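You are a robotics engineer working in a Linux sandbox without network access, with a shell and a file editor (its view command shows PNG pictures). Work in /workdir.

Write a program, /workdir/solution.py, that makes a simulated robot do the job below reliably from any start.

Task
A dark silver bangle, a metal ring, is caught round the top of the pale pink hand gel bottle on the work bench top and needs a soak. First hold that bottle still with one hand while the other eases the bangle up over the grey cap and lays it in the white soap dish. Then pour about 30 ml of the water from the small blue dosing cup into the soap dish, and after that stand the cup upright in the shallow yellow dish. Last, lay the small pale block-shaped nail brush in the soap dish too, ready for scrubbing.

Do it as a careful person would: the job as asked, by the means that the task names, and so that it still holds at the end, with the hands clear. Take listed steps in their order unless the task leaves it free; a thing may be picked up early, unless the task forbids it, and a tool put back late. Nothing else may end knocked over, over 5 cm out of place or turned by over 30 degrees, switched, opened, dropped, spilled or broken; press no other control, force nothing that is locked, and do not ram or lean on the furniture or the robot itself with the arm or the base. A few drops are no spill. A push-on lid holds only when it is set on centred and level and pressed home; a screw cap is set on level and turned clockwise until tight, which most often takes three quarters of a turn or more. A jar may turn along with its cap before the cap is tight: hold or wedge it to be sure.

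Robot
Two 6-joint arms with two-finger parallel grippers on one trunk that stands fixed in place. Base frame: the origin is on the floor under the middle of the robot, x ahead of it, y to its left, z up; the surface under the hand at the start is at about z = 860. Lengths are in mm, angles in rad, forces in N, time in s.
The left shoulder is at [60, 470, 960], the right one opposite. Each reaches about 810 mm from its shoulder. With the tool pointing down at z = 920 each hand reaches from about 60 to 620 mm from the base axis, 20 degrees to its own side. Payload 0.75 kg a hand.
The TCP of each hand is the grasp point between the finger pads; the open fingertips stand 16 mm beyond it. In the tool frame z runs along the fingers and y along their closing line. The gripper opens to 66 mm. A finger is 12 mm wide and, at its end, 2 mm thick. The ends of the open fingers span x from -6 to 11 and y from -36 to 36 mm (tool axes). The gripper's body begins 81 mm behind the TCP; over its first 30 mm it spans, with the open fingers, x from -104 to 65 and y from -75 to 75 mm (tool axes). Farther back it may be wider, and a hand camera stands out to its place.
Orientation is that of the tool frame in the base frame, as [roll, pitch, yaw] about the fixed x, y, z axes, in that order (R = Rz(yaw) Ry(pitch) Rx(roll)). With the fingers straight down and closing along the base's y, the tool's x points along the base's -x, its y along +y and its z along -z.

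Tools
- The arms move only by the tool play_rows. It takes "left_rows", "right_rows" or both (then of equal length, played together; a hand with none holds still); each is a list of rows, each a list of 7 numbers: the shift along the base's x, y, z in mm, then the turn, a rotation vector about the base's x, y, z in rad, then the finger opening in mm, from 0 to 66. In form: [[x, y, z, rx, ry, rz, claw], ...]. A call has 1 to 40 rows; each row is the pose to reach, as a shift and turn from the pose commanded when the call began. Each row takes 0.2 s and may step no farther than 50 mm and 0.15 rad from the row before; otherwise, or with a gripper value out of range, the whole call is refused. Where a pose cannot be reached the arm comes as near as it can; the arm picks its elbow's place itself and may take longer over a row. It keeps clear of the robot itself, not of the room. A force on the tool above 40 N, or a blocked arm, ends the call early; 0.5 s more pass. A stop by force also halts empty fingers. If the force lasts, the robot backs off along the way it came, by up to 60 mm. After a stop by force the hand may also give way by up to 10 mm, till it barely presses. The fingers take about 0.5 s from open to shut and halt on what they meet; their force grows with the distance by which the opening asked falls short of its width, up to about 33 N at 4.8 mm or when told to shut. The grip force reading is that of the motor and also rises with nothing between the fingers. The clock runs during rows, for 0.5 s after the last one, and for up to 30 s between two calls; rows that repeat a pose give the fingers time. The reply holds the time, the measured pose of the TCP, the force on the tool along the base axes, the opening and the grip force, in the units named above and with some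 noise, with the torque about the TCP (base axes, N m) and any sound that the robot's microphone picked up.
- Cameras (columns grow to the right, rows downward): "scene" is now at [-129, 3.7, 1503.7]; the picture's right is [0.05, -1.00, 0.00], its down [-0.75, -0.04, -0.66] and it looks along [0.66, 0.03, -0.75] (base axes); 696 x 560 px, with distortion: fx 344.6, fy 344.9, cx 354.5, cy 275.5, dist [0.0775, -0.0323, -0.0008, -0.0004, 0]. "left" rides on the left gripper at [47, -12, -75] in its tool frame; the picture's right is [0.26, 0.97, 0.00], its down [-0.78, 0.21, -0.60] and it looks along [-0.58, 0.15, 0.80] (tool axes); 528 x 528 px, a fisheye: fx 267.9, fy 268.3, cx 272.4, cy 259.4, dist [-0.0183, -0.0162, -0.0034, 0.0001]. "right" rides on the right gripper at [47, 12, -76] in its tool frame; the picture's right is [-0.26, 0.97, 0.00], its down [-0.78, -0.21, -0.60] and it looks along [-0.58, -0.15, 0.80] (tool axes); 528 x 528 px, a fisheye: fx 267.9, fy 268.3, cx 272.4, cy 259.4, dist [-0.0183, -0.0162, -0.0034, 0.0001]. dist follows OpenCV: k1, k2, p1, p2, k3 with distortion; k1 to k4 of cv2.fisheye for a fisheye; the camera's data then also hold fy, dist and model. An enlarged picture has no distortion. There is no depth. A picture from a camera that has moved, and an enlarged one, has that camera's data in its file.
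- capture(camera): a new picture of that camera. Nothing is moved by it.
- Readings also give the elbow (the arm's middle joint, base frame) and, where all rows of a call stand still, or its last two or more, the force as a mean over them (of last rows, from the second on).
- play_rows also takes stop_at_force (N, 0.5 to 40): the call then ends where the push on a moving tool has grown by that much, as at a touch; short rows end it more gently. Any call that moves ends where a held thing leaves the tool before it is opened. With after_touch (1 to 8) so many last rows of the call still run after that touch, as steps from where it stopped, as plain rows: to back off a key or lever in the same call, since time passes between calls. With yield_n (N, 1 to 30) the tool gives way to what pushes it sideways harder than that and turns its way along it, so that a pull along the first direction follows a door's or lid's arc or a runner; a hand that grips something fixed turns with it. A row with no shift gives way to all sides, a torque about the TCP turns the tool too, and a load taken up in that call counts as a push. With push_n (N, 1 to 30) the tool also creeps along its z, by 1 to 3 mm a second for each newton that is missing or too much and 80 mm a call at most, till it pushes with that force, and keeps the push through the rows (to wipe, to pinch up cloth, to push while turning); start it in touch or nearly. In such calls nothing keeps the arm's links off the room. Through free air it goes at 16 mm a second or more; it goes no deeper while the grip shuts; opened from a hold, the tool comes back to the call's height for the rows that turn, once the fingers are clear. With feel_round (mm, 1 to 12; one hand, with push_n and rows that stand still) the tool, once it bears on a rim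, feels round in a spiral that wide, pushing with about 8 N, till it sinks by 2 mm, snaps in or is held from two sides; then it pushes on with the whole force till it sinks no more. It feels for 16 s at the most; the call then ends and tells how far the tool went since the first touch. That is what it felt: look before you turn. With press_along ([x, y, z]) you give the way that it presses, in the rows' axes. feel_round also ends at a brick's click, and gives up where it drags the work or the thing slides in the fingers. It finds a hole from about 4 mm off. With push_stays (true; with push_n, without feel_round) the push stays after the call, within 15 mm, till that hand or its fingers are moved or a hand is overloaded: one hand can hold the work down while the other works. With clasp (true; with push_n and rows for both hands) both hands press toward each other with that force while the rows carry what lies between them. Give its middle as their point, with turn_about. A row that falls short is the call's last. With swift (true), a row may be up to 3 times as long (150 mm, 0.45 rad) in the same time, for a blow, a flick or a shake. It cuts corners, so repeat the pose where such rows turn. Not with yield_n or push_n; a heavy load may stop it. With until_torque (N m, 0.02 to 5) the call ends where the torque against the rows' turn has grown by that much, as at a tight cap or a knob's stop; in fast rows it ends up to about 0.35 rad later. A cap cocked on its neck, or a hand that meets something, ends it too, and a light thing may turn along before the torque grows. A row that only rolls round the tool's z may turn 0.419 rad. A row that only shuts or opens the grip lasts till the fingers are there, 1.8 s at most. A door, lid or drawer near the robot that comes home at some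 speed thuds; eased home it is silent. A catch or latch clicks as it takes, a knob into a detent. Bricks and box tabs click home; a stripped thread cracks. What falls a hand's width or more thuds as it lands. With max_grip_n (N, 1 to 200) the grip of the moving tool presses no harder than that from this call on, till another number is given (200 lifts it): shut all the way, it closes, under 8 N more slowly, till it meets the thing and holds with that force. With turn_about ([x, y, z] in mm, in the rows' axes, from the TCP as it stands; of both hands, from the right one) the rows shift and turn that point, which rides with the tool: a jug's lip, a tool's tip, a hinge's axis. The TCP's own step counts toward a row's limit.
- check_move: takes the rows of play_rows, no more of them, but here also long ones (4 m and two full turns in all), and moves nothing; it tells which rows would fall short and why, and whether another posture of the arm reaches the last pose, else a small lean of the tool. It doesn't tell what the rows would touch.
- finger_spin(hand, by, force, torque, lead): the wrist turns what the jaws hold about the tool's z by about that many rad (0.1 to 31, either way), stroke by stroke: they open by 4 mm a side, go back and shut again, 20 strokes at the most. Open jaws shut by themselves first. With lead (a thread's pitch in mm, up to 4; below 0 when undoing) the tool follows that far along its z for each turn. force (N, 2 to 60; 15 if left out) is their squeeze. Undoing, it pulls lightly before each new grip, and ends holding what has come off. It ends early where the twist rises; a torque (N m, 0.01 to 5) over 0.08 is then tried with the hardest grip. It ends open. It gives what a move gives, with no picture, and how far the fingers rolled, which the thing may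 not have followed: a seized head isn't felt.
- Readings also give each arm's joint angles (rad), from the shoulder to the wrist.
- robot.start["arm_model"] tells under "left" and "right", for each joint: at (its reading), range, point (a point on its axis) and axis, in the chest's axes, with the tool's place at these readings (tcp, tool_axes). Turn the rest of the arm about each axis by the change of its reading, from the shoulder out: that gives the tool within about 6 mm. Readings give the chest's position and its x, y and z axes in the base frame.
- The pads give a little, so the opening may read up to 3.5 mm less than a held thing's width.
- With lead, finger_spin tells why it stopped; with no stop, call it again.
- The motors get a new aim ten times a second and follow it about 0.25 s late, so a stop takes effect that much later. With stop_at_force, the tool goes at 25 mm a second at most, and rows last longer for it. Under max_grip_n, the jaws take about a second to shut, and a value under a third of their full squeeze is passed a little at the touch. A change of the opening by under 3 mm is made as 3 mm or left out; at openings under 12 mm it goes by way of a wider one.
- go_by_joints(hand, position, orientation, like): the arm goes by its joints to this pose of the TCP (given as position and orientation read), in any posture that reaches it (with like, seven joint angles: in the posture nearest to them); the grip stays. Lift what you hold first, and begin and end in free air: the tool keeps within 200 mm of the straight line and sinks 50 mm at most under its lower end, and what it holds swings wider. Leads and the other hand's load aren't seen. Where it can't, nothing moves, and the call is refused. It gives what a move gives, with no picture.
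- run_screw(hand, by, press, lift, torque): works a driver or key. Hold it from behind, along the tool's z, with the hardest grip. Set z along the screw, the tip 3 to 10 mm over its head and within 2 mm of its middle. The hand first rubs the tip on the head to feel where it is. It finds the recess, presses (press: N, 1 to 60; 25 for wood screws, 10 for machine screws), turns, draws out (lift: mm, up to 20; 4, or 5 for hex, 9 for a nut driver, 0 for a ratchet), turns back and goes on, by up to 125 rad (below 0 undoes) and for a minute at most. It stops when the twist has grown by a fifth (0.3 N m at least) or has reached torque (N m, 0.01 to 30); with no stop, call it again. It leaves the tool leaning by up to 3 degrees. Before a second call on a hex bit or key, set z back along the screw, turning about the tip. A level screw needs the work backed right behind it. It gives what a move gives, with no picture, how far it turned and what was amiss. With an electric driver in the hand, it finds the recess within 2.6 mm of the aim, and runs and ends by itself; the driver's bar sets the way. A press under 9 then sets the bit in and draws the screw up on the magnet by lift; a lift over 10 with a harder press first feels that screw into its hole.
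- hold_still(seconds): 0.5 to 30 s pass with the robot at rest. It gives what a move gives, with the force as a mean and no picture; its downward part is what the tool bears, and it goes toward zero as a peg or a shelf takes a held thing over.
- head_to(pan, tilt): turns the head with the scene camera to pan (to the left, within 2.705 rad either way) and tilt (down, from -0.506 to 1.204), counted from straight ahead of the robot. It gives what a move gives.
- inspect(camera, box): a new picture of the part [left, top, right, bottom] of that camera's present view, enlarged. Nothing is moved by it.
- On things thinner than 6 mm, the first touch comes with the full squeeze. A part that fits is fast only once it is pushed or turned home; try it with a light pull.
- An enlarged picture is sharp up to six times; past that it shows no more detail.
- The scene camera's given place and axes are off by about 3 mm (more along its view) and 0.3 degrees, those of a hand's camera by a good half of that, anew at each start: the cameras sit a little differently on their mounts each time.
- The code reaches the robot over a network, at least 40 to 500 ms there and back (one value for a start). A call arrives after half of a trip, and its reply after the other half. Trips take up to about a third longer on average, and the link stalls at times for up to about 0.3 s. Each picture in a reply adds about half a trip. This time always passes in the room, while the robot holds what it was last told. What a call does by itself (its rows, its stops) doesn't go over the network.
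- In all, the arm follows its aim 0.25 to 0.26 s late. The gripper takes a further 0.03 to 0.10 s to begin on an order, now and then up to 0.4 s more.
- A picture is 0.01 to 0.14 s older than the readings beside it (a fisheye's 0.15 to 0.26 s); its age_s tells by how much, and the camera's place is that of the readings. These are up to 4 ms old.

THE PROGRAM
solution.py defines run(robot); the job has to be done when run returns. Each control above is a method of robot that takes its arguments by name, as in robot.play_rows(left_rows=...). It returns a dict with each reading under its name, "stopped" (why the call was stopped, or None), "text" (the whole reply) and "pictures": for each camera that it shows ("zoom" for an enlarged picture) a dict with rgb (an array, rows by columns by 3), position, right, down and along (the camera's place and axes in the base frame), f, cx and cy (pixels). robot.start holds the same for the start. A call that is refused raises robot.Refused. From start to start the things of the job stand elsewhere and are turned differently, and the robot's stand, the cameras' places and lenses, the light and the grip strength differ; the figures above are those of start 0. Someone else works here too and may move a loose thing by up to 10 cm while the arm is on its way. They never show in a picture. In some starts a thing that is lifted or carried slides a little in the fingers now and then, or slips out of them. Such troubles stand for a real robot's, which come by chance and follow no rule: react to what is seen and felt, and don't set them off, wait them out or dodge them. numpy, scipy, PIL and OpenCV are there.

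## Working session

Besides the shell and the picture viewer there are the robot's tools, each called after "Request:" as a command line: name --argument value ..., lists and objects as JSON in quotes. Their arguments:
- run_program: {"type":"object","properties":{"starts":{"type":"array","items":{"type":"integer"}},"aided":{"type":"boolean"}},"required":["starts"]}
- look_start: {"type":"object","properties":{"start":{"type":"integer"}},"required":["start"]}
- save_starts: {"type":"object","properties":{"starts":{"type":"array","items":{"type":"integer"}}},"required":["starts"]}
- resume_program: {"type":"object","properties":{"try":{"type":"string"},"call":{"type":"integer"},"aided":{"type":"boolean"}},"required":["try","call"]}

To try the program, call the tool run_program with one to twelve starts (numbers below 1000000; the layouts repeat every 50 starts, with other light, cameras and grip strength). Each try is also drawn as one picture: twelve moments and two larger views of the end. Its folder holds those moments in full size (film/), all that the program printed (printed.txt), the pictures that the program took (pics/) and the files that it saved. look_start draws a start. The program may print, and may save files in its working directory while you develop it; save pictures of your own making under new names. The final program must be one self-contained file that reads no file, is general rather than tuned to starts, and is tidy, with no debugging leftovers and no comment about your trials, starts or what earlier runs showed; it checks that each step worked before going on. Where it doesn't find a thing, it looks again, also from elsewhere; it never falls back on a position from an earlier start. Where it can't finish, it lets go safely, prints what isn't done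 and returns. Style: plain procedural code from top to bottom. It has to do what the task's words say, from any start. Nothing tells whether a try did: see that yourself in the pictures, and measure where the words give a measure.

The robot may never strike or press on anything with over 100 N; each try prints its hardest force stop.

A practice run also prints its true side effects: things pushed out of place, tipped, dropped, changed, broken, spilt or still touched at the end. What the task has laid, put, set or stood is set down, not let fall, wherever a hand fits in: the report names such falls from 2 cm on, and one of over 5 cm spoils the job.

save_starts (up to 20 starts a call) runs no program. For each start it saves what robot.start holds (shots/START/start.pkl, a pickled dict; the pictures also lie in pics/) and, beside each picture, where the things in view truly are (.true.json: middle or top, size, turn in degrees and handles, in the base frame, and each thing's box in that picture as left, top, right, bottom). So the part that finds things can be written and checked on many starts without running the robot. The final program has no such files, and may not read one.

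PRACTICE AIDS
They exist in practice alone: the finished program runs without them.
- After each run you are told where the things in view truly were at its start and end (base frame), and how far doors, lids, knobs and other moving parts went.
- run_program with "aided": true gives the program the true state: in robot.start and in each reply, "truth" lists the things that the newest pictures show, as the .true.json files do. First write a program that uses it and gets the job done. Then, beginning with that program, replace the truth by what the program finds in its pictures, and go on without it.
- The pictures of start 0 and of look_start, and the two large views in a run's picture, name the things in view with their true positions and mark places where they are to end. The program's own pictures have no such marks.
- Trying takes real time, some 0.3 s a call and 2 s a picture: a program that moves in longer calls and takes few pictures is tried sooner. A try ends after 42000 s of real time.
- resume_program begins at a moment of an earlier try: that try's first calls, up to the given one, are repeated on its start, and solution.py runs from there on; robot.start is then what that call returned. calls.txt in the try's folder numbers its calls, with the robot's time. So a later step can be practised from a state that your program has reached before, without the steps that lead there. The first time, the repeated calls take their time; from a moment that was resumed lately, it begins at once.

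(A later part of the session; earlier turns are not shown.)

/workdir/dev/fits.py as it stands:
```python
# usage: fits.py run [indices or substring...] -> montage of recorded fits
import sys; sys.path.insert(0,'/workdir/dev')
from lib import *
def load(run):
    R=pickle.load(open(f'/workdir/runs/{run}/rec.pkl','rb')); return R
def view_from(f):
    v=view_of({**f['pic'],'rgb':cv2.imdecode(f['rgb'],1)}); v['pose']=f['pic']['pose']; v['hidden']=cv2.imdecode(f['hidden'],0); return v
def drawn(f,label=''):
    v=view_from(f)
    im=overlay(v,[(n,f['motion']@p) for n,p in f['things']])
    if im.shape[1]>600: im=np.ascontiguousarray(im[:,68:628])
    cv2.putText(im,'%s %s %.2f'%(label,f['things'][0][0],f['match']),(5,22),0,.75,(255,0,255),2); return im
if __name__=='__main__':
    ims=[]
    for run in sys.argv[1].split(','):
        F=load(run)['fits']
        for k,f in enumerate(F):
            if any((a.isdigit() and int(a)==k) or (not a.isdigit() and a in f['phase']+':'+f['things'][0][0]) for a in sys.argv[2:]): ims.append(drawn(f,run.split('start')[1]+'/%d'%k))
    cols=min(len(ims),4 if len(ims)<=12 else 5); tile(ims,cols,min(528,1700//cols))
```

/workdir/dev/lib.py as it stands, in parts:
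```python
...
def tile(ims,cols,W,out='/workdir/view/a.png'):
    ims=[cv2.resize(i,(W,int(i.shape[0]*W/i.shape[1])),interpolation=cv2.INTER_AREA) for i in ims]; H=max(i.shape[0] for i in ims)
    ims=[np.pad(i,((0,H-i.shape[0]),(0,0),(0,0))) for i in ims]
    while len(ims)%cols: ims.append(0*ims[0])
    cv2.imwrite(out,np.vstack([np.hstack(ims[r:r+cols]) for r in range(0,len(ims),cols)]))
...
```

```bash
cd /workdir; ls runs/011_start121 runs/011_start121/film; cat runs/011_start121/printed.txt | head -40; grep -n -E "FIT|PRINT|HOLD|CLAW|THINGS" runs/011_start121/log.txt | cut -c1-220 | head -150
```

```text
runs/011_start121:
calls.txt
film
film.png
log.txt
pics
printed.txt
rec.pkl
solution.py

runs/011_start121/film:
00_0s.png
01_39s.png
02_66s.png
03_100s.png
04_148s.png
05_190s.png
06_236s.png
07_282s.png
08_360s.png
09_463s.png
10_495s.png
11_555s.png
300 Setback: the brush does not lie in the soap dish
355 Setback: the right hand does not see the brush where it was
421 Setback: the right hand does not see the brush where it was
488 Setback: the right hand does not see the brush where it was
550 Setback: the right hand does not see the brush where it was
555 Not done: laying the brush in the soap dish
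3:  8.9 #5 FIT 0 soak_bangle/survey/find/seen_from_head bottle match 0.84 d [ 7.  -1.2  0. ] rot [ 0. -0.  0.] search 18
4:  8.9 #6 FIT 1 soak_bangle/survey/find/seen_from_head soap dish match 0.67 d [ 0.4 -2.9  0. ] rot [ 0.   0.  -2.3] search 18
5:  8.9 #7 FIT 2 soak_bangle/survey/find/seen_on_bottle bangle match 0.66 d [-0. -0. -0.] rot [ 0.6  0.5 -0. ] search 0
6:  8.9 #8 FIT 3 soak_bangle/survey/find/seen_from_head cup match 0.77 d [1.7 0.1 0. ] rot [ 0. -0. -0.] search 18
7:  8.9 #9 FIT 4 soak_bangle/survey/find/seen_from_head yellow dish match 0.64 d [1.2 1.6 0. ] rot [ 0.  -0.   1.8] search 18
8:  8.9 #10 FIT 5 soak_bangle/survey/find/seen_from_head brush match 0.83 d [-0.1 -0.9 -0. ] rot [ 0.  -0.  -3.7] search 18
9:  8.9 #10 THINGS {'bottle': [491, -151, 0], 'soap dish': [436, -17, 0], 'bangle': [491, -151, 96], 'cup': [460, 252, 0], 'yellow dish': [407, 118, 0], 'brush': [430, -171, 0]}
13: 19.5 #12 FIT 6 soak_bangle/hold_bottle/look bottle match 0.64 d [0.1 3.8 2. ] rot [2.3 0.4 0. ] search 27
16: 24.0 #14 FIT 7 soak_bangle/hold_bottle/look bottle match 0.49 d [1.5 1.6 0.4] rot [ 0.1  1.6 -0. ] search 16
20: 30.4 #17 CLAW soak_bangle/hold_bottle/grip r 0.0 15 -> 54.0 grip 13.8
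26: 38.8 #20 FIT 8 soak_bangle/ease_off_bottle/look bangle match 0.59 d [ -7.6   0.2 -14.2] rot [ 1.3 -2.2 -0. ] search 27
29: 42.6 #22 FIT 9 soak_bangle/ease_off_bottle/look bangle match 0.58 d [-3.1 -9.9 -0.5] rot [ 0.5 -0.6  0. ] search 13
32: 45.6 #24 FIT 10 soak_bangle/ease_off_bottle/look bangle match 0.67 d [1.2 3.1 2.6] rot [-1.3 -0.5  0. ] search 9
35: 49.3 #26 CLAW soak_bangle/ease_off_bottle/take/grip l 0.0 25 -> 9.2 grip 21.7
37: 52.4 #28 HOLD 11 soak_bangle/ease_off_bottle bangle matches 0.38 0.61 0.49 0.68 d [ 0.2  0.3 -0.5] rot [-2.7  5.8 -0.6] w 9.2
43: 58.6 #31 HOLD 12 soak_bangle/lay_in_soap_dish/look bangle matches 0.78 0.78 0.77 0.77 kept w 9.2
44: 58.6 #31 FIT 13 soak_bangle/lay_in_soap_dish/look soap dish match 0.92 d [14.  20.3 17.4] rot [0.  1.  1.2] search 26
47: 62.2 #33 HOLD 14 soak_bangle/lay_in_soap_dish/look bangle matches 0.72 0.75 0.75 0.73 kept w 9.2
48: 62.2 #33 FIT 15 soak_bangle/lay_in_soap_dish/look soap dish match 0.88 d [-1.  -2.8 -1.7] rot [-1.5  2.2 -1.8] search 15
52: 67.2 #35 CLAW soak_bangle/lay_in_soap_dish/release l 18.2 None -> 18.4 grip 0.0
54: 70.4 #37 CLAW soak_bangle/let_go_of_bottle/release r 66.0 None -> 65.9 grip 0.1
62: 86.6 #43 FIT 16 soak_bangle/survey/unmoved bottle match 0.73 d [10.1  0.6 -0. ] rot [-0. -0. -0.] search 0
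63: 86.6 #44 FIT 17 soak_bangle/survey/find/seen_from_head bottle match 0.84 d [10.1 -4.4  0. ] rot [ 0. -0.  0.] search 18
64: 86.6 #45 FIT 18 soak_bangle/survey/find/seen_from_head soap dish match 0.71 d [ 3. -1. -0.] rot [ 0.   0.  -6.8] search 18
65: 86.6 #46 FIT 19 soak_bangle/survey/find/seen_on_bottle bangle match 0.15 d [-0.2 -0.2 -0.1] rot [ 2.2 -0.8 -0. ] search 0
66: 86.6 #47 FIT 20 soak_bangle/survey/find/seen_in_soap_dish bangle match 0.54 d [ 3.5  1.2 -3.7] rot [2.5 3.  0. ] search 18
67: 86.6 #47 FIT 21 soak_bangle/survey/unmoved cup match 0.79 d [ 0.3  1.  -0. ] rot [-0.  0.  0.] search 0
68: 86.6 #47 FIT 22 soak_bangle/survey/unmoved yellow dish match 0.96 d [2.8 1.2 0. ] rot [ 0.  -0.  -0.4] search 0
69: 86.6 #47 FIT 23 soak_bangle/survey/unmoved brush match 0.83 d [1.1 1.4 0. ] rot [ 0.  -0.  -1.2] search 0
70: 86.6 #47 THINGS {'bottle': [494, -150, 0], 'soap dish': [437, -15, 0], 'cup': [460, 252, 0], 'yellow dish': [407, 118, 0], 'brush': [430, -171, 0], 'bangle': [441, -14, 8]}
71: 86.6 #48 FIT 24 pour_water/survey/unmoved bottle match 0.72 d [ 6.9 -0.1 -0. ] rot [-0. -0. -0.] search 0
72: 86.6 #49 FIT 25 pour_water/survey/find/seen_from_head bottle match 0.85 d [ 8.2 -2.4  0. ] rot [ 0. -0.  0.] search 18
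73: 86.6 #50 FIT 26 pour_water/survey/find/seen_from_head soap dish match 0.70 d [ 3. -1. -0.] rot [ 0.   0.  -6.7] search 18
74: 86.6 #51 FIT 27 pour_water/survey/find/seen_from_head cup match 0.77 d [1.7 0.1 0. ] rot [ 0. -0. -0.] search 18
75: 86.6 #51 FIT 28 pour_water/survey/unmoved yellow dish match 0.96 d [2.7 1.2 0. ] rot [ 0.  -0.  -0.4] search 0
76: 86.6 #51 FIT 29 pour_water/survey/unmoved brush match 0.84 d [1.1 1.4 0. ] rot [ 0.  -0.  -1.2] search 0
77: 86.6 #51 THINGS {'bottle': [494, -150, 0], 'soap dish': [437, -15, 0], 'cup': [460, 252, 0], 'yellow dish': [407, 118, 0], 'brush': [430, -171, 0], 'bangle': [441, -14, 8]}
78: 86.6 #52 FIT 30 pour_water/measure_standing_water cup match 0.76 d [ 0.1 -0.   0. ] rot [ 0. -0. -0.] search 0
83: 99.8 #54 FIT 31 pour_water/take_cup/look cup match 0.57 d [ -8.9   7.8 -15.7] rot [ 4.2  0.5 -0. ] search 28
86:104.1 #56 FIT 32 pour_water/take_cup/look cup match 0.70 d [-11.3 -17.1   9.9] rot [-2.1  1.3  0. ] search 15
90:111.0 #59 CLAW pour_water/take_cup/take/grip l 0.0 12 -> 47.5 grip 12.5
92:113.2 #61 HOLD 33 pour_water/take_cup cup matches 0.35 0.72 0.51 0.69 d [-0.7  0.   4.6] rot [2.4 0.2 1. ] w 47.5
98:121.2 #64 HOLD 34 pour_water/pour/look cup matches 0.72 0.74 0.52 0.75 kept w 47.5
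99:121.2 #64 FIT 35 pour_water/pour/look soap dish match 0.94 d [13.9 14.  -0.7] rot [ 0.9  0.  -0.1] search 25
102:125.4 #66 HOLD 36 pour_water/pour/look cup matches 0.74 0.78 0.48 0.78 kept w 47.5
103:125.4 #66 FIT 37 pour_water/pour/look soap dish match 0.91 d [-2.1 -3.5 -5.6] rot [-1.8  1.1 -0.8] search 14
116:155.1 #75 FIT 38 pour_water/measure_held_water cup match 0.90 d [ 2.5 -3.3  8.3] rot [-2.  -0.8 -1.4] search 27
121:161.1 #77 HOLD 39 pour_water/pour/look cup matches 0.16 0.77 0.50 0.76 d [-3.6  0.3 -0.6] rot [-5.7 -0.1 -2.7] w 46.4
122:161.1 #77 FIT 40 pour_water/pour/look soap dish match 0.91 d [0.1 5.6 0.2] rot [0.2 0.9 0.8] search 29
125:165.2 #79 HOLD 41 pour_water/pour/look cup matches 0.73 0.75 0.49 0.75 kept w 46.4
126:165.2 #79 FIT 42 pour_water/pour/look soap dish match 0.86 d [-5.4 -1.6 -0.6] rot [ 1.1  0.4 -4. ] search 14
137:189.9 #87 FIT 43 pour_water/measure_held_water cup match 0.90 d [-6.3 -0.3 19.8] rot [-1.   2.2 -0.8] search 27
142:195.6 #89 HOLD 44 stand_cup/look cup matches 0.19 0.84 0.84 0.41 d [-10.5  -0.1  -6.3] rot [-11.2   1.3  -8.7] w 44.6
143:195.6 #89 FIT 45 stand_cup/look yellow dish match 0.97 d [ 3.7 -1.3 -1.3] rot [-1.4 -0.2 -0.2] search 30
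146:200.0 #91 HOLD 46 stand_cup/look cup matches 0.24 0.81 0.80 0.84 d [-4.8  0.  -3.6] rot [-3.8 -0.1 -3.3] w 43.5
147:200.0 #91 FIT 47 stand_cup/look yellow dish match 0.91 d [-6.7 -9.5  3.2] rot [-2.1 -0.4 -1.6] search 15
151:203.2 #93 HOLD 48 stand_cup/look cup matches 0.74 0.65 0.65 0.66 kept w 43.5
152:203.2 #93 FIT 49 stand_cup/look yellow dish match 0.81 d [-2.   1.8 -1.8] rot [-0.7  0.2 -1.4] search 11
155:207.7 #95 CLAW stand_cup/release l 59.5 None -> 59.4 grip 0.0
160:216.4 #99 FIT 50 stand_cup/survey/unmoved bottle match 0.73 d [ 6.4 -0.1 -0. ] rot [-0. -0. -0.] search 0
161:216.4 #100 FIT 51 stand_cup/survey/find/seen_from_head bottle match 0.83 d [10.1 -4.4  0. ] rot [ 0. -0.  0.] search 18
162:216.4 #100 FIT 52 stand_cup/survey/unmoved soap dish match 0.94 d [1.4 0.3 0. ] rot [0.  0.  2.6] search 0
163:216.4 #101 FIT 53 stand_cup/survey/find/seen_from_head cup match 0.64 d [ 0.8 -0.5  0. ] rot [ 0. -0. -0.] search 18
164:216.4 #102 FIT 54 stand_cup/survey/find/seen_from_head yellow dish match 0.65 d [4.2 0.3 0. ] rot [ 0.   0.  -7.5] search 18
165:216.4 #102 FIT 55 stand_cup/survey/unmoved brush match 0.84 d [1.1 1.4 0. ] rot [-0.  -0.  -1.2] search 0
166:216.4 #102 THINGS {'bottle': [494, -150, 0], 'soap dish': [437, -15, 0], 'yellow dish': [408, 120, 0], 'brush': [430, -171, 0], 'bangle': [441, -14, 8], 'cup': [413, 124, 0]}
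167:216.4 #103 FIT 56 lay_brush/survey/unmoved bottle match 0.72 d [ 6.6 -0.1 -0. ] rot [-0. -0. -0.] search 0
168:216.4 #104 FIT 57 lay_brush/survey/find/seen_from_head bottle match 0.83 d [10.1 -4.4  0. ] rot [ 0. -0.  0.] search 18
169:216.4 #105 FIT 58 lay_brush/survey/find/seen_from_head soap dish match 0.72 d [ 2.7 -2.8 -0. ] rot [ 0.   0.  -3.6] search 18
170:216.4 #105 FIT 59 lay_brush/survey/unmoved cup match 0.85 d [ 0.1  1.3 -0. ] rot [-0.  0. -0.] search 0
171:216.4 #105 FIT 60 lay_brush/survey/unmoved yellow dish match 0.81 d [2.7 1.6 0. ] rot [ 0.  -0.  -0.2] search 0
172:216.4 #106 FIT 61 lay_brush/survey/find/seen_from_head brush match 0.83 d [-0.1 -0.9  0. ] rot [ 0.  -0.  -3.7] search 18
173:216.4 #106 THINGS {'bottle': [494, -150, 0], 'soap dish': [437, -17, 0], 'yellow dish': [408, 120, 0], 'brush': [430, -171, 0], 'bangle': [441, -14, 8], 'cup': [413, 124, 0]}
177:231.4 #108 FIT 62 lay_brush/take_brush/look brush match 0.90 d [ 1.2 -4.4  3.6] rot [ 2.  -1.6 -2.9] search 29
180:235.8 #110 FIT 63 lay_brush/take_brush/look brush match 0.96 d [ 0.4  4.7 -3.9] rot [-6.   1.4 -0.7] search 16
184:242.1 #113 CLAW lay_brush/take_brush/take/grip r 0.0 15 -> 23.2 grip 13.4
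186:243.9 #115 HOLD 64 lay_brush/take_brush brush matches 0.84 0.99 0.96 0.92 d [0.2 0.7 0.9] rot [ 1.6 -0.5  0.8] w 23.2
192:249.6 #118 HOLD 65 lay_brush/lay_in_soap_dish/look brush matches 0.57 0.83 0.83 0.83 d [-0.6 -0.   0.9] rot [ 0.7 -4.  -0. ] w 23.2
193:249.6 #118 FIT 66 lay_brush/lay_in_soap_dish/look soap dish match 0.98 d [-0.9  8.8  5.9] rot [ 5.1 -5.1 -4.1] search 24
196:253.2 #120 HOLD 67 lay_brush/lay_in_soap_dish/look brush matches 0.83 0.84 0.83 0.84 kept w 23.2
197:253.2 #120 FIT 68 lay_brush/lay_in_soap_dish/look soap dish match 0.92 d [4.8 3.2 1. ] rot [-1.4 -8.5 -1.8] search 15
201:257.7 #122 CLAW lay_brush/lay_in_soap_dish/release r 32.2 None -> 32.1 grip 0.1
206:266.6 #126 FIT 69 lay_brush/survey/unmoved bottle match 0.73 d [ 6.7 -0.1 -0. ] rot [-0. -0. -0.] search 0
207:266.6 #127 FIT 70 lay_brush/survey/find/seen_from_head bottle match 0.84 d [14.2 -4.4  0. ] rot [-0. -0.  0.] search 18
208:266.6 #128 FIT 71 lay_brush/survey/find/seen_from_head soap dish match 0.31 d [-5.9  0.8  0. ] rot [0.  0.  5.1] search 18
209:266.6 #129 FIT 72 lay_brush/survey/find/seen_from_head soap dish match 0.45 d [-10.2  -0.9  -0. ] rot [ -0.   -0.  -28.6] search 18
210:266.6 #130 FIT 73 lay_brush/survey/find/seen_from_head soap dish match 0.25 d [ 6.8 11.3 -0. ] rot [-0.  -0.   0.2] search 18
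212:274.6 #132 FIT 74 lay_brush/survey/seen_from_above soap dish match 0.72 d [-0.9 -3.5 -0. ] rot [ 0.   0.  21.7] search 18
214:279.3 #133 FIT 75 lay_brush/survey/unmoved cup match 0.84 d [ 0.1  1.3 -0. ] rot [-0.  0. -0.] search 0
215:279.3 #133 FIT 76 lay_brush/survey/unmoved yellow dish match 0.82 d [2.7 1.6 0. ] rot [ 0.  -0.  -0.2] search 0
216:279.3 #134 FIT 77 lay_brush/survey/find/seen_in_soap_dish brush match 0.52 d [-14.7  -6.9 -13.5] rot [-20.4  -2.6  39.8] search 18
217:279.3 #135 FIT 78 lay_brush/survey/find/seen_from_head brush match 0.33 d [-2.5 -1.7 -0. ] rot [-0.  -0.  10.2] search 18
218:279.3 #136 FIT 79 lay_brush/survey/find/seen_from_head brush match 0.34 d [ 0.4 -0.1 -0. ] rot [ 0.  -0.  10.1] search 18
219:279.3 #137 FIT 80 lay_brush/survey/find/seen_from_head brush match 0.37 d [-5.7 -2.1  0. ] rot [-0.  -0.  -6.2] search 18
221:286.1 #139 FIT 81 lay_brush/survey/seen_from_above brush match 0.65 d [-0.3 -3.6 -0. ] rot [-0.  -0.  -4.2] search 18
222:286.1 #139 FIT 82 lay_brush/survey/seen_from_above brush match 0.00 d [0. 0. 0.] rot [0. 0. 0.] search 18
223:286.1 #139 FIT 83 lay_brush/survey/seen_from_above brush match 0.50 d [  5.5 -10.2  -0. ] rot [-0.  -0.  -8.6] search 18
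225:290.5 #141 FIT 84 lay_brush/survey/seen_from_above brush match 0.54 d [ 6.1 -8.8 -0. ] rot [ 0.  -0.   1.3] search 18
226:290.5 #141 FIT 85 lay_brush/survey/seen_from_above brush match 0.00 d [0. 0. 0.] rot [0. 0. 0.] search 18
227:290.5 #141 FIT 86 lay_brush/survey/seen_from_above brush match 0.64 d [ 4.5 -5.6 -0. ] rot [ 0.  -0.   3.7] search 18
229:294.6 #143 FIT 87 lay_brush/survey/seen_from_above brush match 0.65 d [-12.5  18.7  -0. ] rot [-0.  -0.   1.6] search 18
230:294.6 #143 FIT 88 lay_brush/survey/seen_from_above brush match 0.73 d [-4.9  5.8  0. ] rot [-0.  -0.   4.4] search 18
232:299.5 #144 THINGS {'bottle': [494, -150, 0], 'soap dish': [513, 17, 0], 'yellow dish': [408, 120, 0], 'bangle': [441, -14, 8], 'cup': [413, 124, 0], 'brush': [569, -122, 0]}
233:299.5 #144 PRINT Setback: the brush does not lie in the soap dish
234:299.5 #145 FIT 89 step_back/survey/unmoved bottle match 0.73 d [ 6.6 -0.2 -0. ] rot [-0. -0. -0.] search 0
235:299.5 #146 FIT 90 step_back/survey/find/seen_from_head bottle match 0.84 d [14.2 -4.4  0. ] rot [-0. -0.  0.] search 18
236:299.5 #146 FIT 91 step_back/survey/unmoved soap dish match 0.26 d [11.   8.3  0. ] rot [-0.   0.  -7.1] search 0
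237:299.5 #147 FIT 92 step_back/survey/find/seen_from_head soap dish match 0.32 d [-5.9  0.8  0. ] rot [ 0.  -0.   4.4] search 18
238:299.5 #148 FIT 93 step_back/survey/find/seen_from_head soap dish match 0.49 d [-10.2  -0.9   0. ] rot [ -0.   -0.  -28.2] search 18
239:299.5 #149 FIT 94 step_back/survey/find/seen_from_head soap dish match 0.25 d [ 6.8 11.3  0. ] rot [-0.  -0.  -0.3] search 18
240:299.5 #149 FIT 95 step_back/survey/unmoved cup match 0.84 d [ 0.   1.3 -0. ] rot [-0.  0. -0.] search 0
241:299.5 #149 FIT 96 step_back/survey/unmoved yellow dish match 0.82 d [2.7 1.6 0. ] rot [ 0.  -0.  -0.2] search 0
242:299.5 #149 FIT 97 step_back/survey/unmoved brush match 0.17 d [-2.6 -1.7 -0. ] rot [-0.  -0.   1.9] search 0
243:299.5 #150 FIT 98 step_back/survey/find/seen_in_soap_dish brush match 0.53 d [-10.8 -13.  -11.1] rot [-2.4 -0.8 10.2] search 18
244:299.5 #151 FIT 99 step_back/survey/find/seen_from_head brush match 0.33 d [-2.4 -1.7  0. ] rot [-0.  -0.  10.2] search 18
245:299.5 #152 FIT 100 step_back/survey/find/seen_from_head brush match 0.34 d [-1.1 -3.7 -0. ] rot [-0.  -0.   8.5] search 18
246:299.5 #153 FIT 101 step_back/survey/find/seen_from_head brush match 0.36 d [-5.7 -2.1  0. ] rot [-0.  -0.  -6.2] search 18
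247:299.5 #153 THINGS {'bottle': [494, -150, 0], 'soap dish': [513, 17, 0], 'yellow dish': [408, 120, 0], 'bangle': [441, -14, 8], 'cup': [413, 124, 0], 'brush': [569, -122, 0]}
248:299.5 #154 FIT 102 lay_brush/survey/unmoved bottle match 0.73 d [ 6.6 -0.1 -0. ] rot [-0. -0. -0.] search 0
249:299.5 #155 FIT 103 lay_brush/survey/find/seen_from_head bottle match 0.83 d [14.2 -4.4  0. ] rot [-0. -0.  0.] search 18
250:299.5 #156 FIT 104 lay_brush/survey/find/seen_from_head soap dish match 0.29 d [-2.1  3.9 -0. ] rot [-0.   0.   5.4] search 18
251:299.5 #157 FIT 105 lay_brush/survey/find/seen_from_head soap dish match 0.49 d [-10.1  -0.9  -0. ] rot [ -0.    0.  -28.1] search 18
252:299.5 #158 FIT 106 lay_brush/survey/find/seen_from_head soap dish match 0.23 d [ 7.7 11.2  0. ] rot [-0.  -0.  -3.1] search 18
254:315.5 #160 FIT 107 lay_brush/survey/seen_from_above soap dish match 0.67 d [-2.2  1.7 -0. ] rot [ -0.    0.  -16.8] search 18
256:320.3 #161 FIT 108 lay_brush/survey/unmoved cup match 0.85 d [ 0.1  1.3 -0. ] rot [-0.  0. -0.] search 0
257:320.3 #161 FIT 109 lay_brush/survey/unmoved yellow dish match 0.82 d [2.7 1.6 0. ] rot [ 0.  -0.  -0.2] search 0
258:320.3 #162 FIT 110 lay_brush/survey/find/seen_in_soap_dish brush match 0.41 d [-14.3  -3.7 -13.3] rot [-3.6  1.9 12.5] search 18
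259:320.3 #163 FIT 111 lay_brush/survey/find/seen_from_head brush match 0.33 d [-2.5 -1.7  0. ] rot [-0.  -0.  10.2] search 18
260:320.3 #164 FIT 112 lay_brush/survey/find/seen_from_head brush match 0.35 d [ 0.3 -0.1 -0. ] rot [-0.  -0.  10.1] search 18
261:320.3 #165 FIT 113 lay_brush/survey/find/seen_from_head brush match 0.37 d [-5.7 -2.1 -0. ] rot [-0.  -0.  -6.2] search 18
263:327.4 #167 FIT 114 lay_brush/survey/seen_from_above brush match 0.66 d [ 0.5 -4.7  0. ] rot [-0.  -0.  -4.3] search 18
264:327.4 #167 FIT 115 lay_brush/survey/seen_from_above brush match 0.00 d [0. 0. 0.] rot [0. 0. 0.] search 18
265:327.4 #167 FIT 116 lay_brush/survey/seen_from_above brush match 0.64 d [-9.3 23.5 -0. ] rot [  0.    0.  -14.4] search 18
267:331.9 #169 FIT 117 lay_brush/survey/seen_from_above brush match 0.69 d [-10.2 -20.3   0. ] rot [-0.  -0.   0.5] search 18
268:331.9 #169 FIT 118 lay_brush/survey/seen_from_above brush match 0.00 d [0. 0. 0.] rot [0. 0. 0.] search 18
269:331.9 #169 FIT 119 lay_brush/survey/seen_from_above brush match 0.67 d [ 4.5 -4.8 -0. ] rot [ 0.  -0.   5.7] search 18
271:336.1 #171 FIT 120 lay_brush/survey/seen_from_above brush match 0.60 d [ 0.4  2.2 -0. ] rot [-0.  -0.   6.6] search 18
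272:336.1 #171 FIT 121 lay_brush/survey/seen_from_above brush match 0.57 d [  9.9 -13.    0. ] rot [ 0.   0.  -0.1] search 18
273:336.1 #171 FIT 122 lay_brush/survey/seen_from_above brush match 0.00 d [0. 0. 0.] rot [0. 0. 0.] search 18
276:345.2 #174 FIT 123 lay_brush/survey/seen_from_above brush match 0.81 d [-18.2   3.1  -0. ] rot [ 0.  -0.   4.9] search 18
278:349.7 #175 THINGS {'bottle': [494, -150, 0], 'soap dish': [508, 18, 0], 'yellow dish': [408, 120, 0], 'bangle': [441, -14, 8], 'cup': [413, 124, 0], 'brush': [522, -263, 0]}
282:355.4 #177 FIT 124 lay_brush/take_brush/look brush match 0.10 d [ 29.  -13.1  12.1] rot [ 0.1 -0.1  2. ] search 29
283:355.4 #177 PRINT Setback: the right hand does not see the brush where it was
285:359.7 #179 FIT 125 step_back/survey/unmoved bottle match 0.73 d [ 6.5 -0.1 -0. ] rot [-0. -0. -0.] search 0
286:359.7 #180 FIT 126 step_back/survey/find/seen_from_head bottle match 0.84 d [14.2 -4.4  0. ] rot [-0. -0.  0.] search 18
287:359.7 #180 FIT 127 step_back/survey/unmoved soap dish match 0.26 d [15.6 10.2  0. ] rot [-0.   0.  -3.9] search 0
288:359.7 #181 FIT 128 step_back/survey/find/seen_from_head soap dish match 0.27 d [-1.  -0.1  0. ] rot [-0.   0.   0.8] search 18
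289:359.7 #182 FIT 129 step_back/survey/find/seen_from_head soap dish match 0.47 d [-10.2  -0.9   0. ] rot [ -0.   -0.  -28.6] search 18
290:359.7 #183 FIT 130 step_back/survey/find/seen_from_head soap dish match 0.26 d [-15.3  -0.3   0. ] rot [-0.  -0.  -0.2] search 18
291:359.7 #183 FIT 131 step_back/survey/unmoved cup match 0.84 d [ 0.1  1.3 -0. ] rot [-0.  0. -0.] search 0
```

```bash
cd /workdir; python3 dev/fits.py 011_start121 58 68 71 72 74 77 81 88; cat dev/lib.py; python3 - <<'E'
import pickle
R=pickle.load(open('runs/011_start121/rec.pkl','rb'))
for t,c,th in R['truth']:
    if c in (105,118,120,126,132,145): print(t,c,[(x['name'][:10],x.get('centre'),x.get('yaw')) for x in th if any(k in x['name'] for k in('soap','brush','bangle'))])
E
```

```text
import glob, pickle, json, sys, time
for f in sorted(glob.glob('/workdir/src/[a-y]_*.py')): exec(compile(open(f).read(),f,'exec'),globals())
np.set_printoptions(suppress=True,linewidth=200,precision=2)
NAMES={'bottle':'hand gel bottle','cup':'dosing cup','soap dish':'soap dish','yellow dish':'coin dish','brush':'nail brush','bangle':'silver bangle'}
def truth_poses(things):
    T={t['name']:t for t in things if 'centre' in t}; o={}
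    for n,m in NAMES.items():
        if m in T:
            c=T[m]['centre']; o[n]=pose_of([c[0],c[1],c[2]+0.5 if n=='bangle' else T[m]['foot_top_z'][0]],turned(np.radians(T[m]['yaw'])*UP))
    return o
def shot(i):
    s=pickle.load(open(f'/workdir/shots/{i}/start.pkl','rb'))
    th=[t for c in('scene','left','right') for t in json.load(open(f'/workdir/shots/{i}/pics/000_{c}.true.json'))['things']]
    return s,truth_poses(th),th
def overlay(view,things,scale=1,crop=None):
    im=view['rgb'][:,:,::-1].copy(); im[view['hidden']>0]=im[view['hidden']>0]//2+np.uint8([0,40,0])
    im=cv2.resize(im,None,fx=scale,fy=scale,interpolation=cv2.INTER_CUBIC)
    for n,pose in things:
        for P,T,c in outline(n,carried(inverse(pose),view['pose'][:3,3])):
            for u,v in (project(view,carried(pose,P)) if len(P) else []):
                if abs(u)<5000 and abs(v)<5000: cv2.circle(im,(int(((u+.5)*scale-.5)*16),int(((v+.5)*scale-.5)*16)),18,(0,0,255) if c else (0,200,0),-1,cv2.LINE_AA,4)
    return im
def tile(ims,cols,W,out='/workdir/view/a.png'):
    ims=[cv2.resize(i,(W,int(i.shape[0]*W/i.shape[1])),interpolation=cv2.INTER_AREA) for i in ims]; H=max(i.shape[0] for i in ims)
    ims=[np.pad(i,((0,H-i.shape[0]),(0,0),(0,0))) for i in ims]
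    while len(ims)%cols: ims.append(0*ims[0])
    cv2.imwrite(out,np.vstack([np.hstack(ims[r:r+cols]) for r in range(0,len(ims),cols)]))
def pz(r): return list(r['pictures'].values())[0]
COL=[(200,0,0),(0,0,220),(0,150,0),(150,0,150),(0,150,200),(90,90,90)]
def plot(series,title='',W=800,H=190,xs=None,dots=True):
    im=np.full((H,W,3),255,np.uint8); a=np.concatenate([np.ravel(s) for s in series]); lo,hi=np.nanmin(a),np.nanmax(a); hi+=1e-9
    X=[np.arange(len(s)) for s in series] if xs is None else xs; x0,x1=min(np.min(x) for x in X),max(np.max(x) for x in X)+1e-9
    st=10**np.floor(np.log10((hi-lo)/2)); st*=1 if (hi-lo)/st<7 else 2 if (hi-lo)/st<14 else 5
    Y=lambda v:H-12-(v-lo)/(hi-lo)*(H-24)
    for g in np.arange(np.ceil(lo/st),hi/st)*st:
        cv2.line(im,(40,int(Y(g))),(W,int(Y(g))),(220,220,220)); cv2.putText(im,'%g'%round(g,4),(0,int(Y(g))+4),0,.35,(0,0,0))
    for k,(s,x) in enumerate(zip(series,X)):
        P=np.stack([40+(np.array(x)-x0)/(x1-x0)*(W-45),Y(np.array(s))],1); P=P[np.isfinite(P).all(1)].astype(np.int32)
        cv2.polylines(im,[P],False,COL[k%6],1,cv2.LINE_AA)
        if dots:
            for p in P: cv2.circle(im,tuple(map(int,p)),2,COL[k%6],-1)
    cv2.putText(im,title+'  x %g..%g'%(round(x0,2),round(x1,2)),(45,12),0,.45,(0,0,0)); return im
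def read_pose(r,h): return pose_of(r[h+'_position'],Rotation.from_euler('xyz',r[h+'_orientation']).as_matrix())
216.4 105 [('silver ban', [435.0, -14.0, 872.0], 129.0), ('soap dish', None, 165.0), ('soap dish', [435.0, -14.0, 883.0], 165.0), ('nail brush', [429.0, -170.0, 866.0], 87.0)]
249.6 118 [('silver ban', [435.0, -14.0, 872.0], 129.0), ('soap dish', None, 165.0), ('soap dish', [435.0, -14.0, 883.0], 165.0), ('nail brush', [419.0, -75.0, 1044.0], 81.0)]
253.2 120 [('silver ban', [435.0, -14.0, 872.0], 129.0), ('soap dish', None, 165.0), ('soap dish', [435.0, -14.0, 883.0], 165.0), ('nail brush', [424.0, -21.0, 927.0], 79.0)]
266.6 126 [('silver ban', [435.0, -14.0, 872.0], 129.0), ('soap dish', None, 165.0), ('soap dish', [435.0, -14.0, 883.0], 165.0), ('nail brush', [428.0, -12.0, 882.0], 78.0)]
274.6 132 [('silver ban', [435.0, -14.0, 872.0], 129.0), ('soap dish', None, 165.0), ('soap dish', [435.0, -14.0, 883.0], 165.0), ('nail brush', [428.0, -12.0, 882.0], 78.0)]
299.5 145 [('silver ban', [435.0, -14.0, 872.0], 129.0), ('soap dish', None, 165.0), ('soap dish', [435.0, -14.0, 883.0], 165.0), ('nail brush', [428.0, -12.0, 882.0], 78.0)]
```

View /workdir/view/a.png

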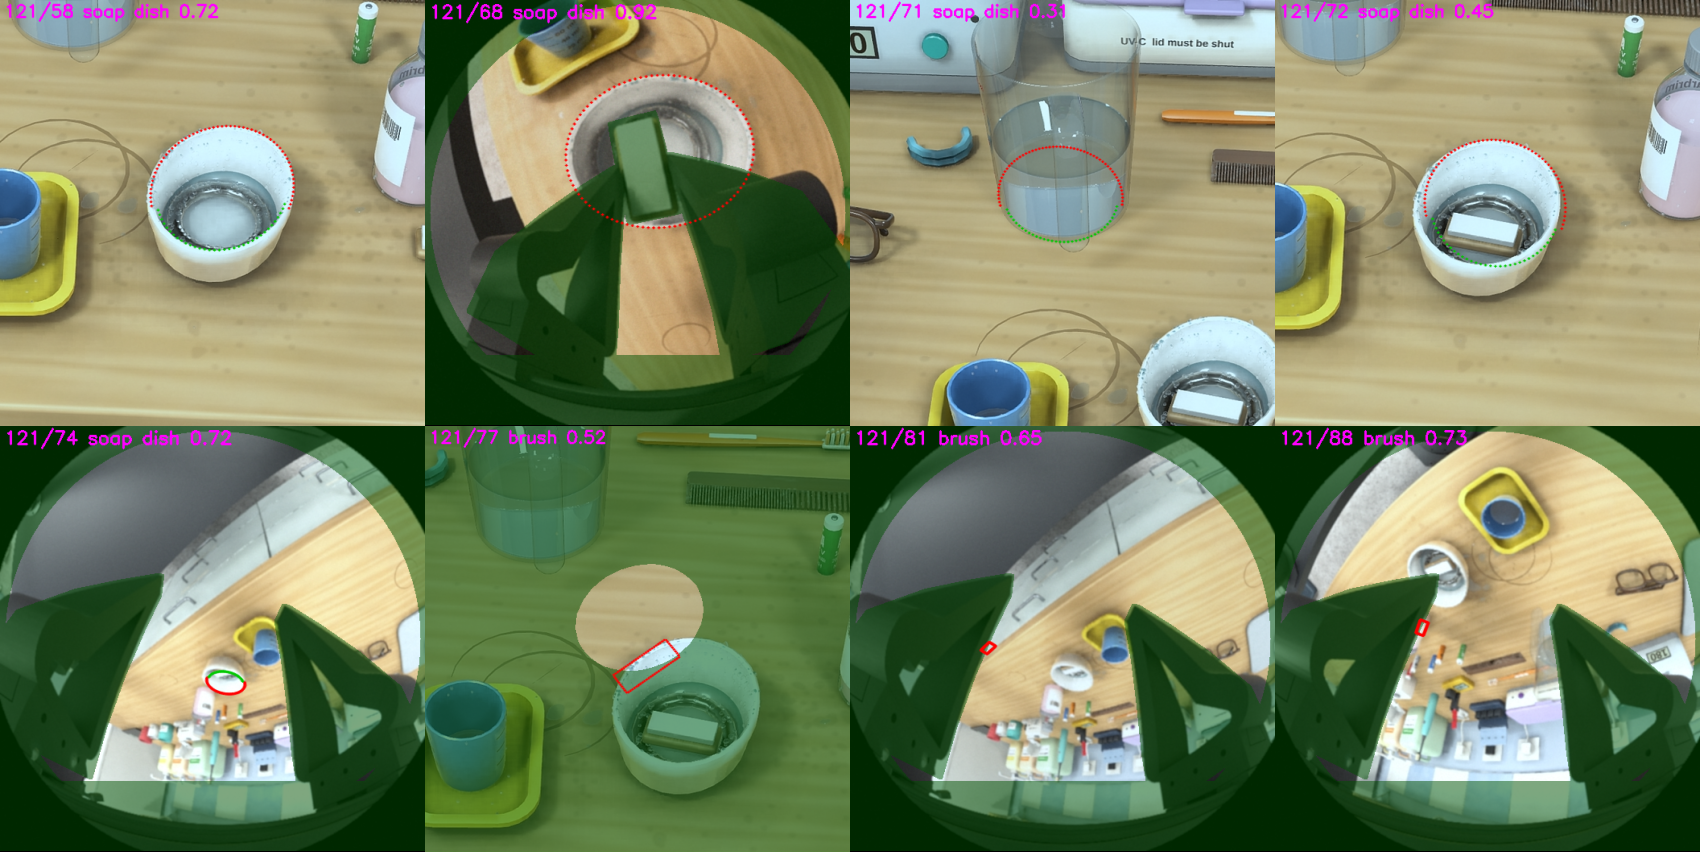

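```bash
cd /workdir; python3 - <<'E'
import sys; sys.path.insert(0,'dev')
from fits import *
ims=[]
for s in (131,123,121,114,140,108):
    F=load(f'011_start{s}')['fits']; n=0
    for k,f in enumerate(F):
        if 'hold_bottle' in f['phase'] and n<2: ims.append(drawn(f,f'{s}/{k}')); n+=1
tile(ims,4,440)
E
```

```text
(no output)
```

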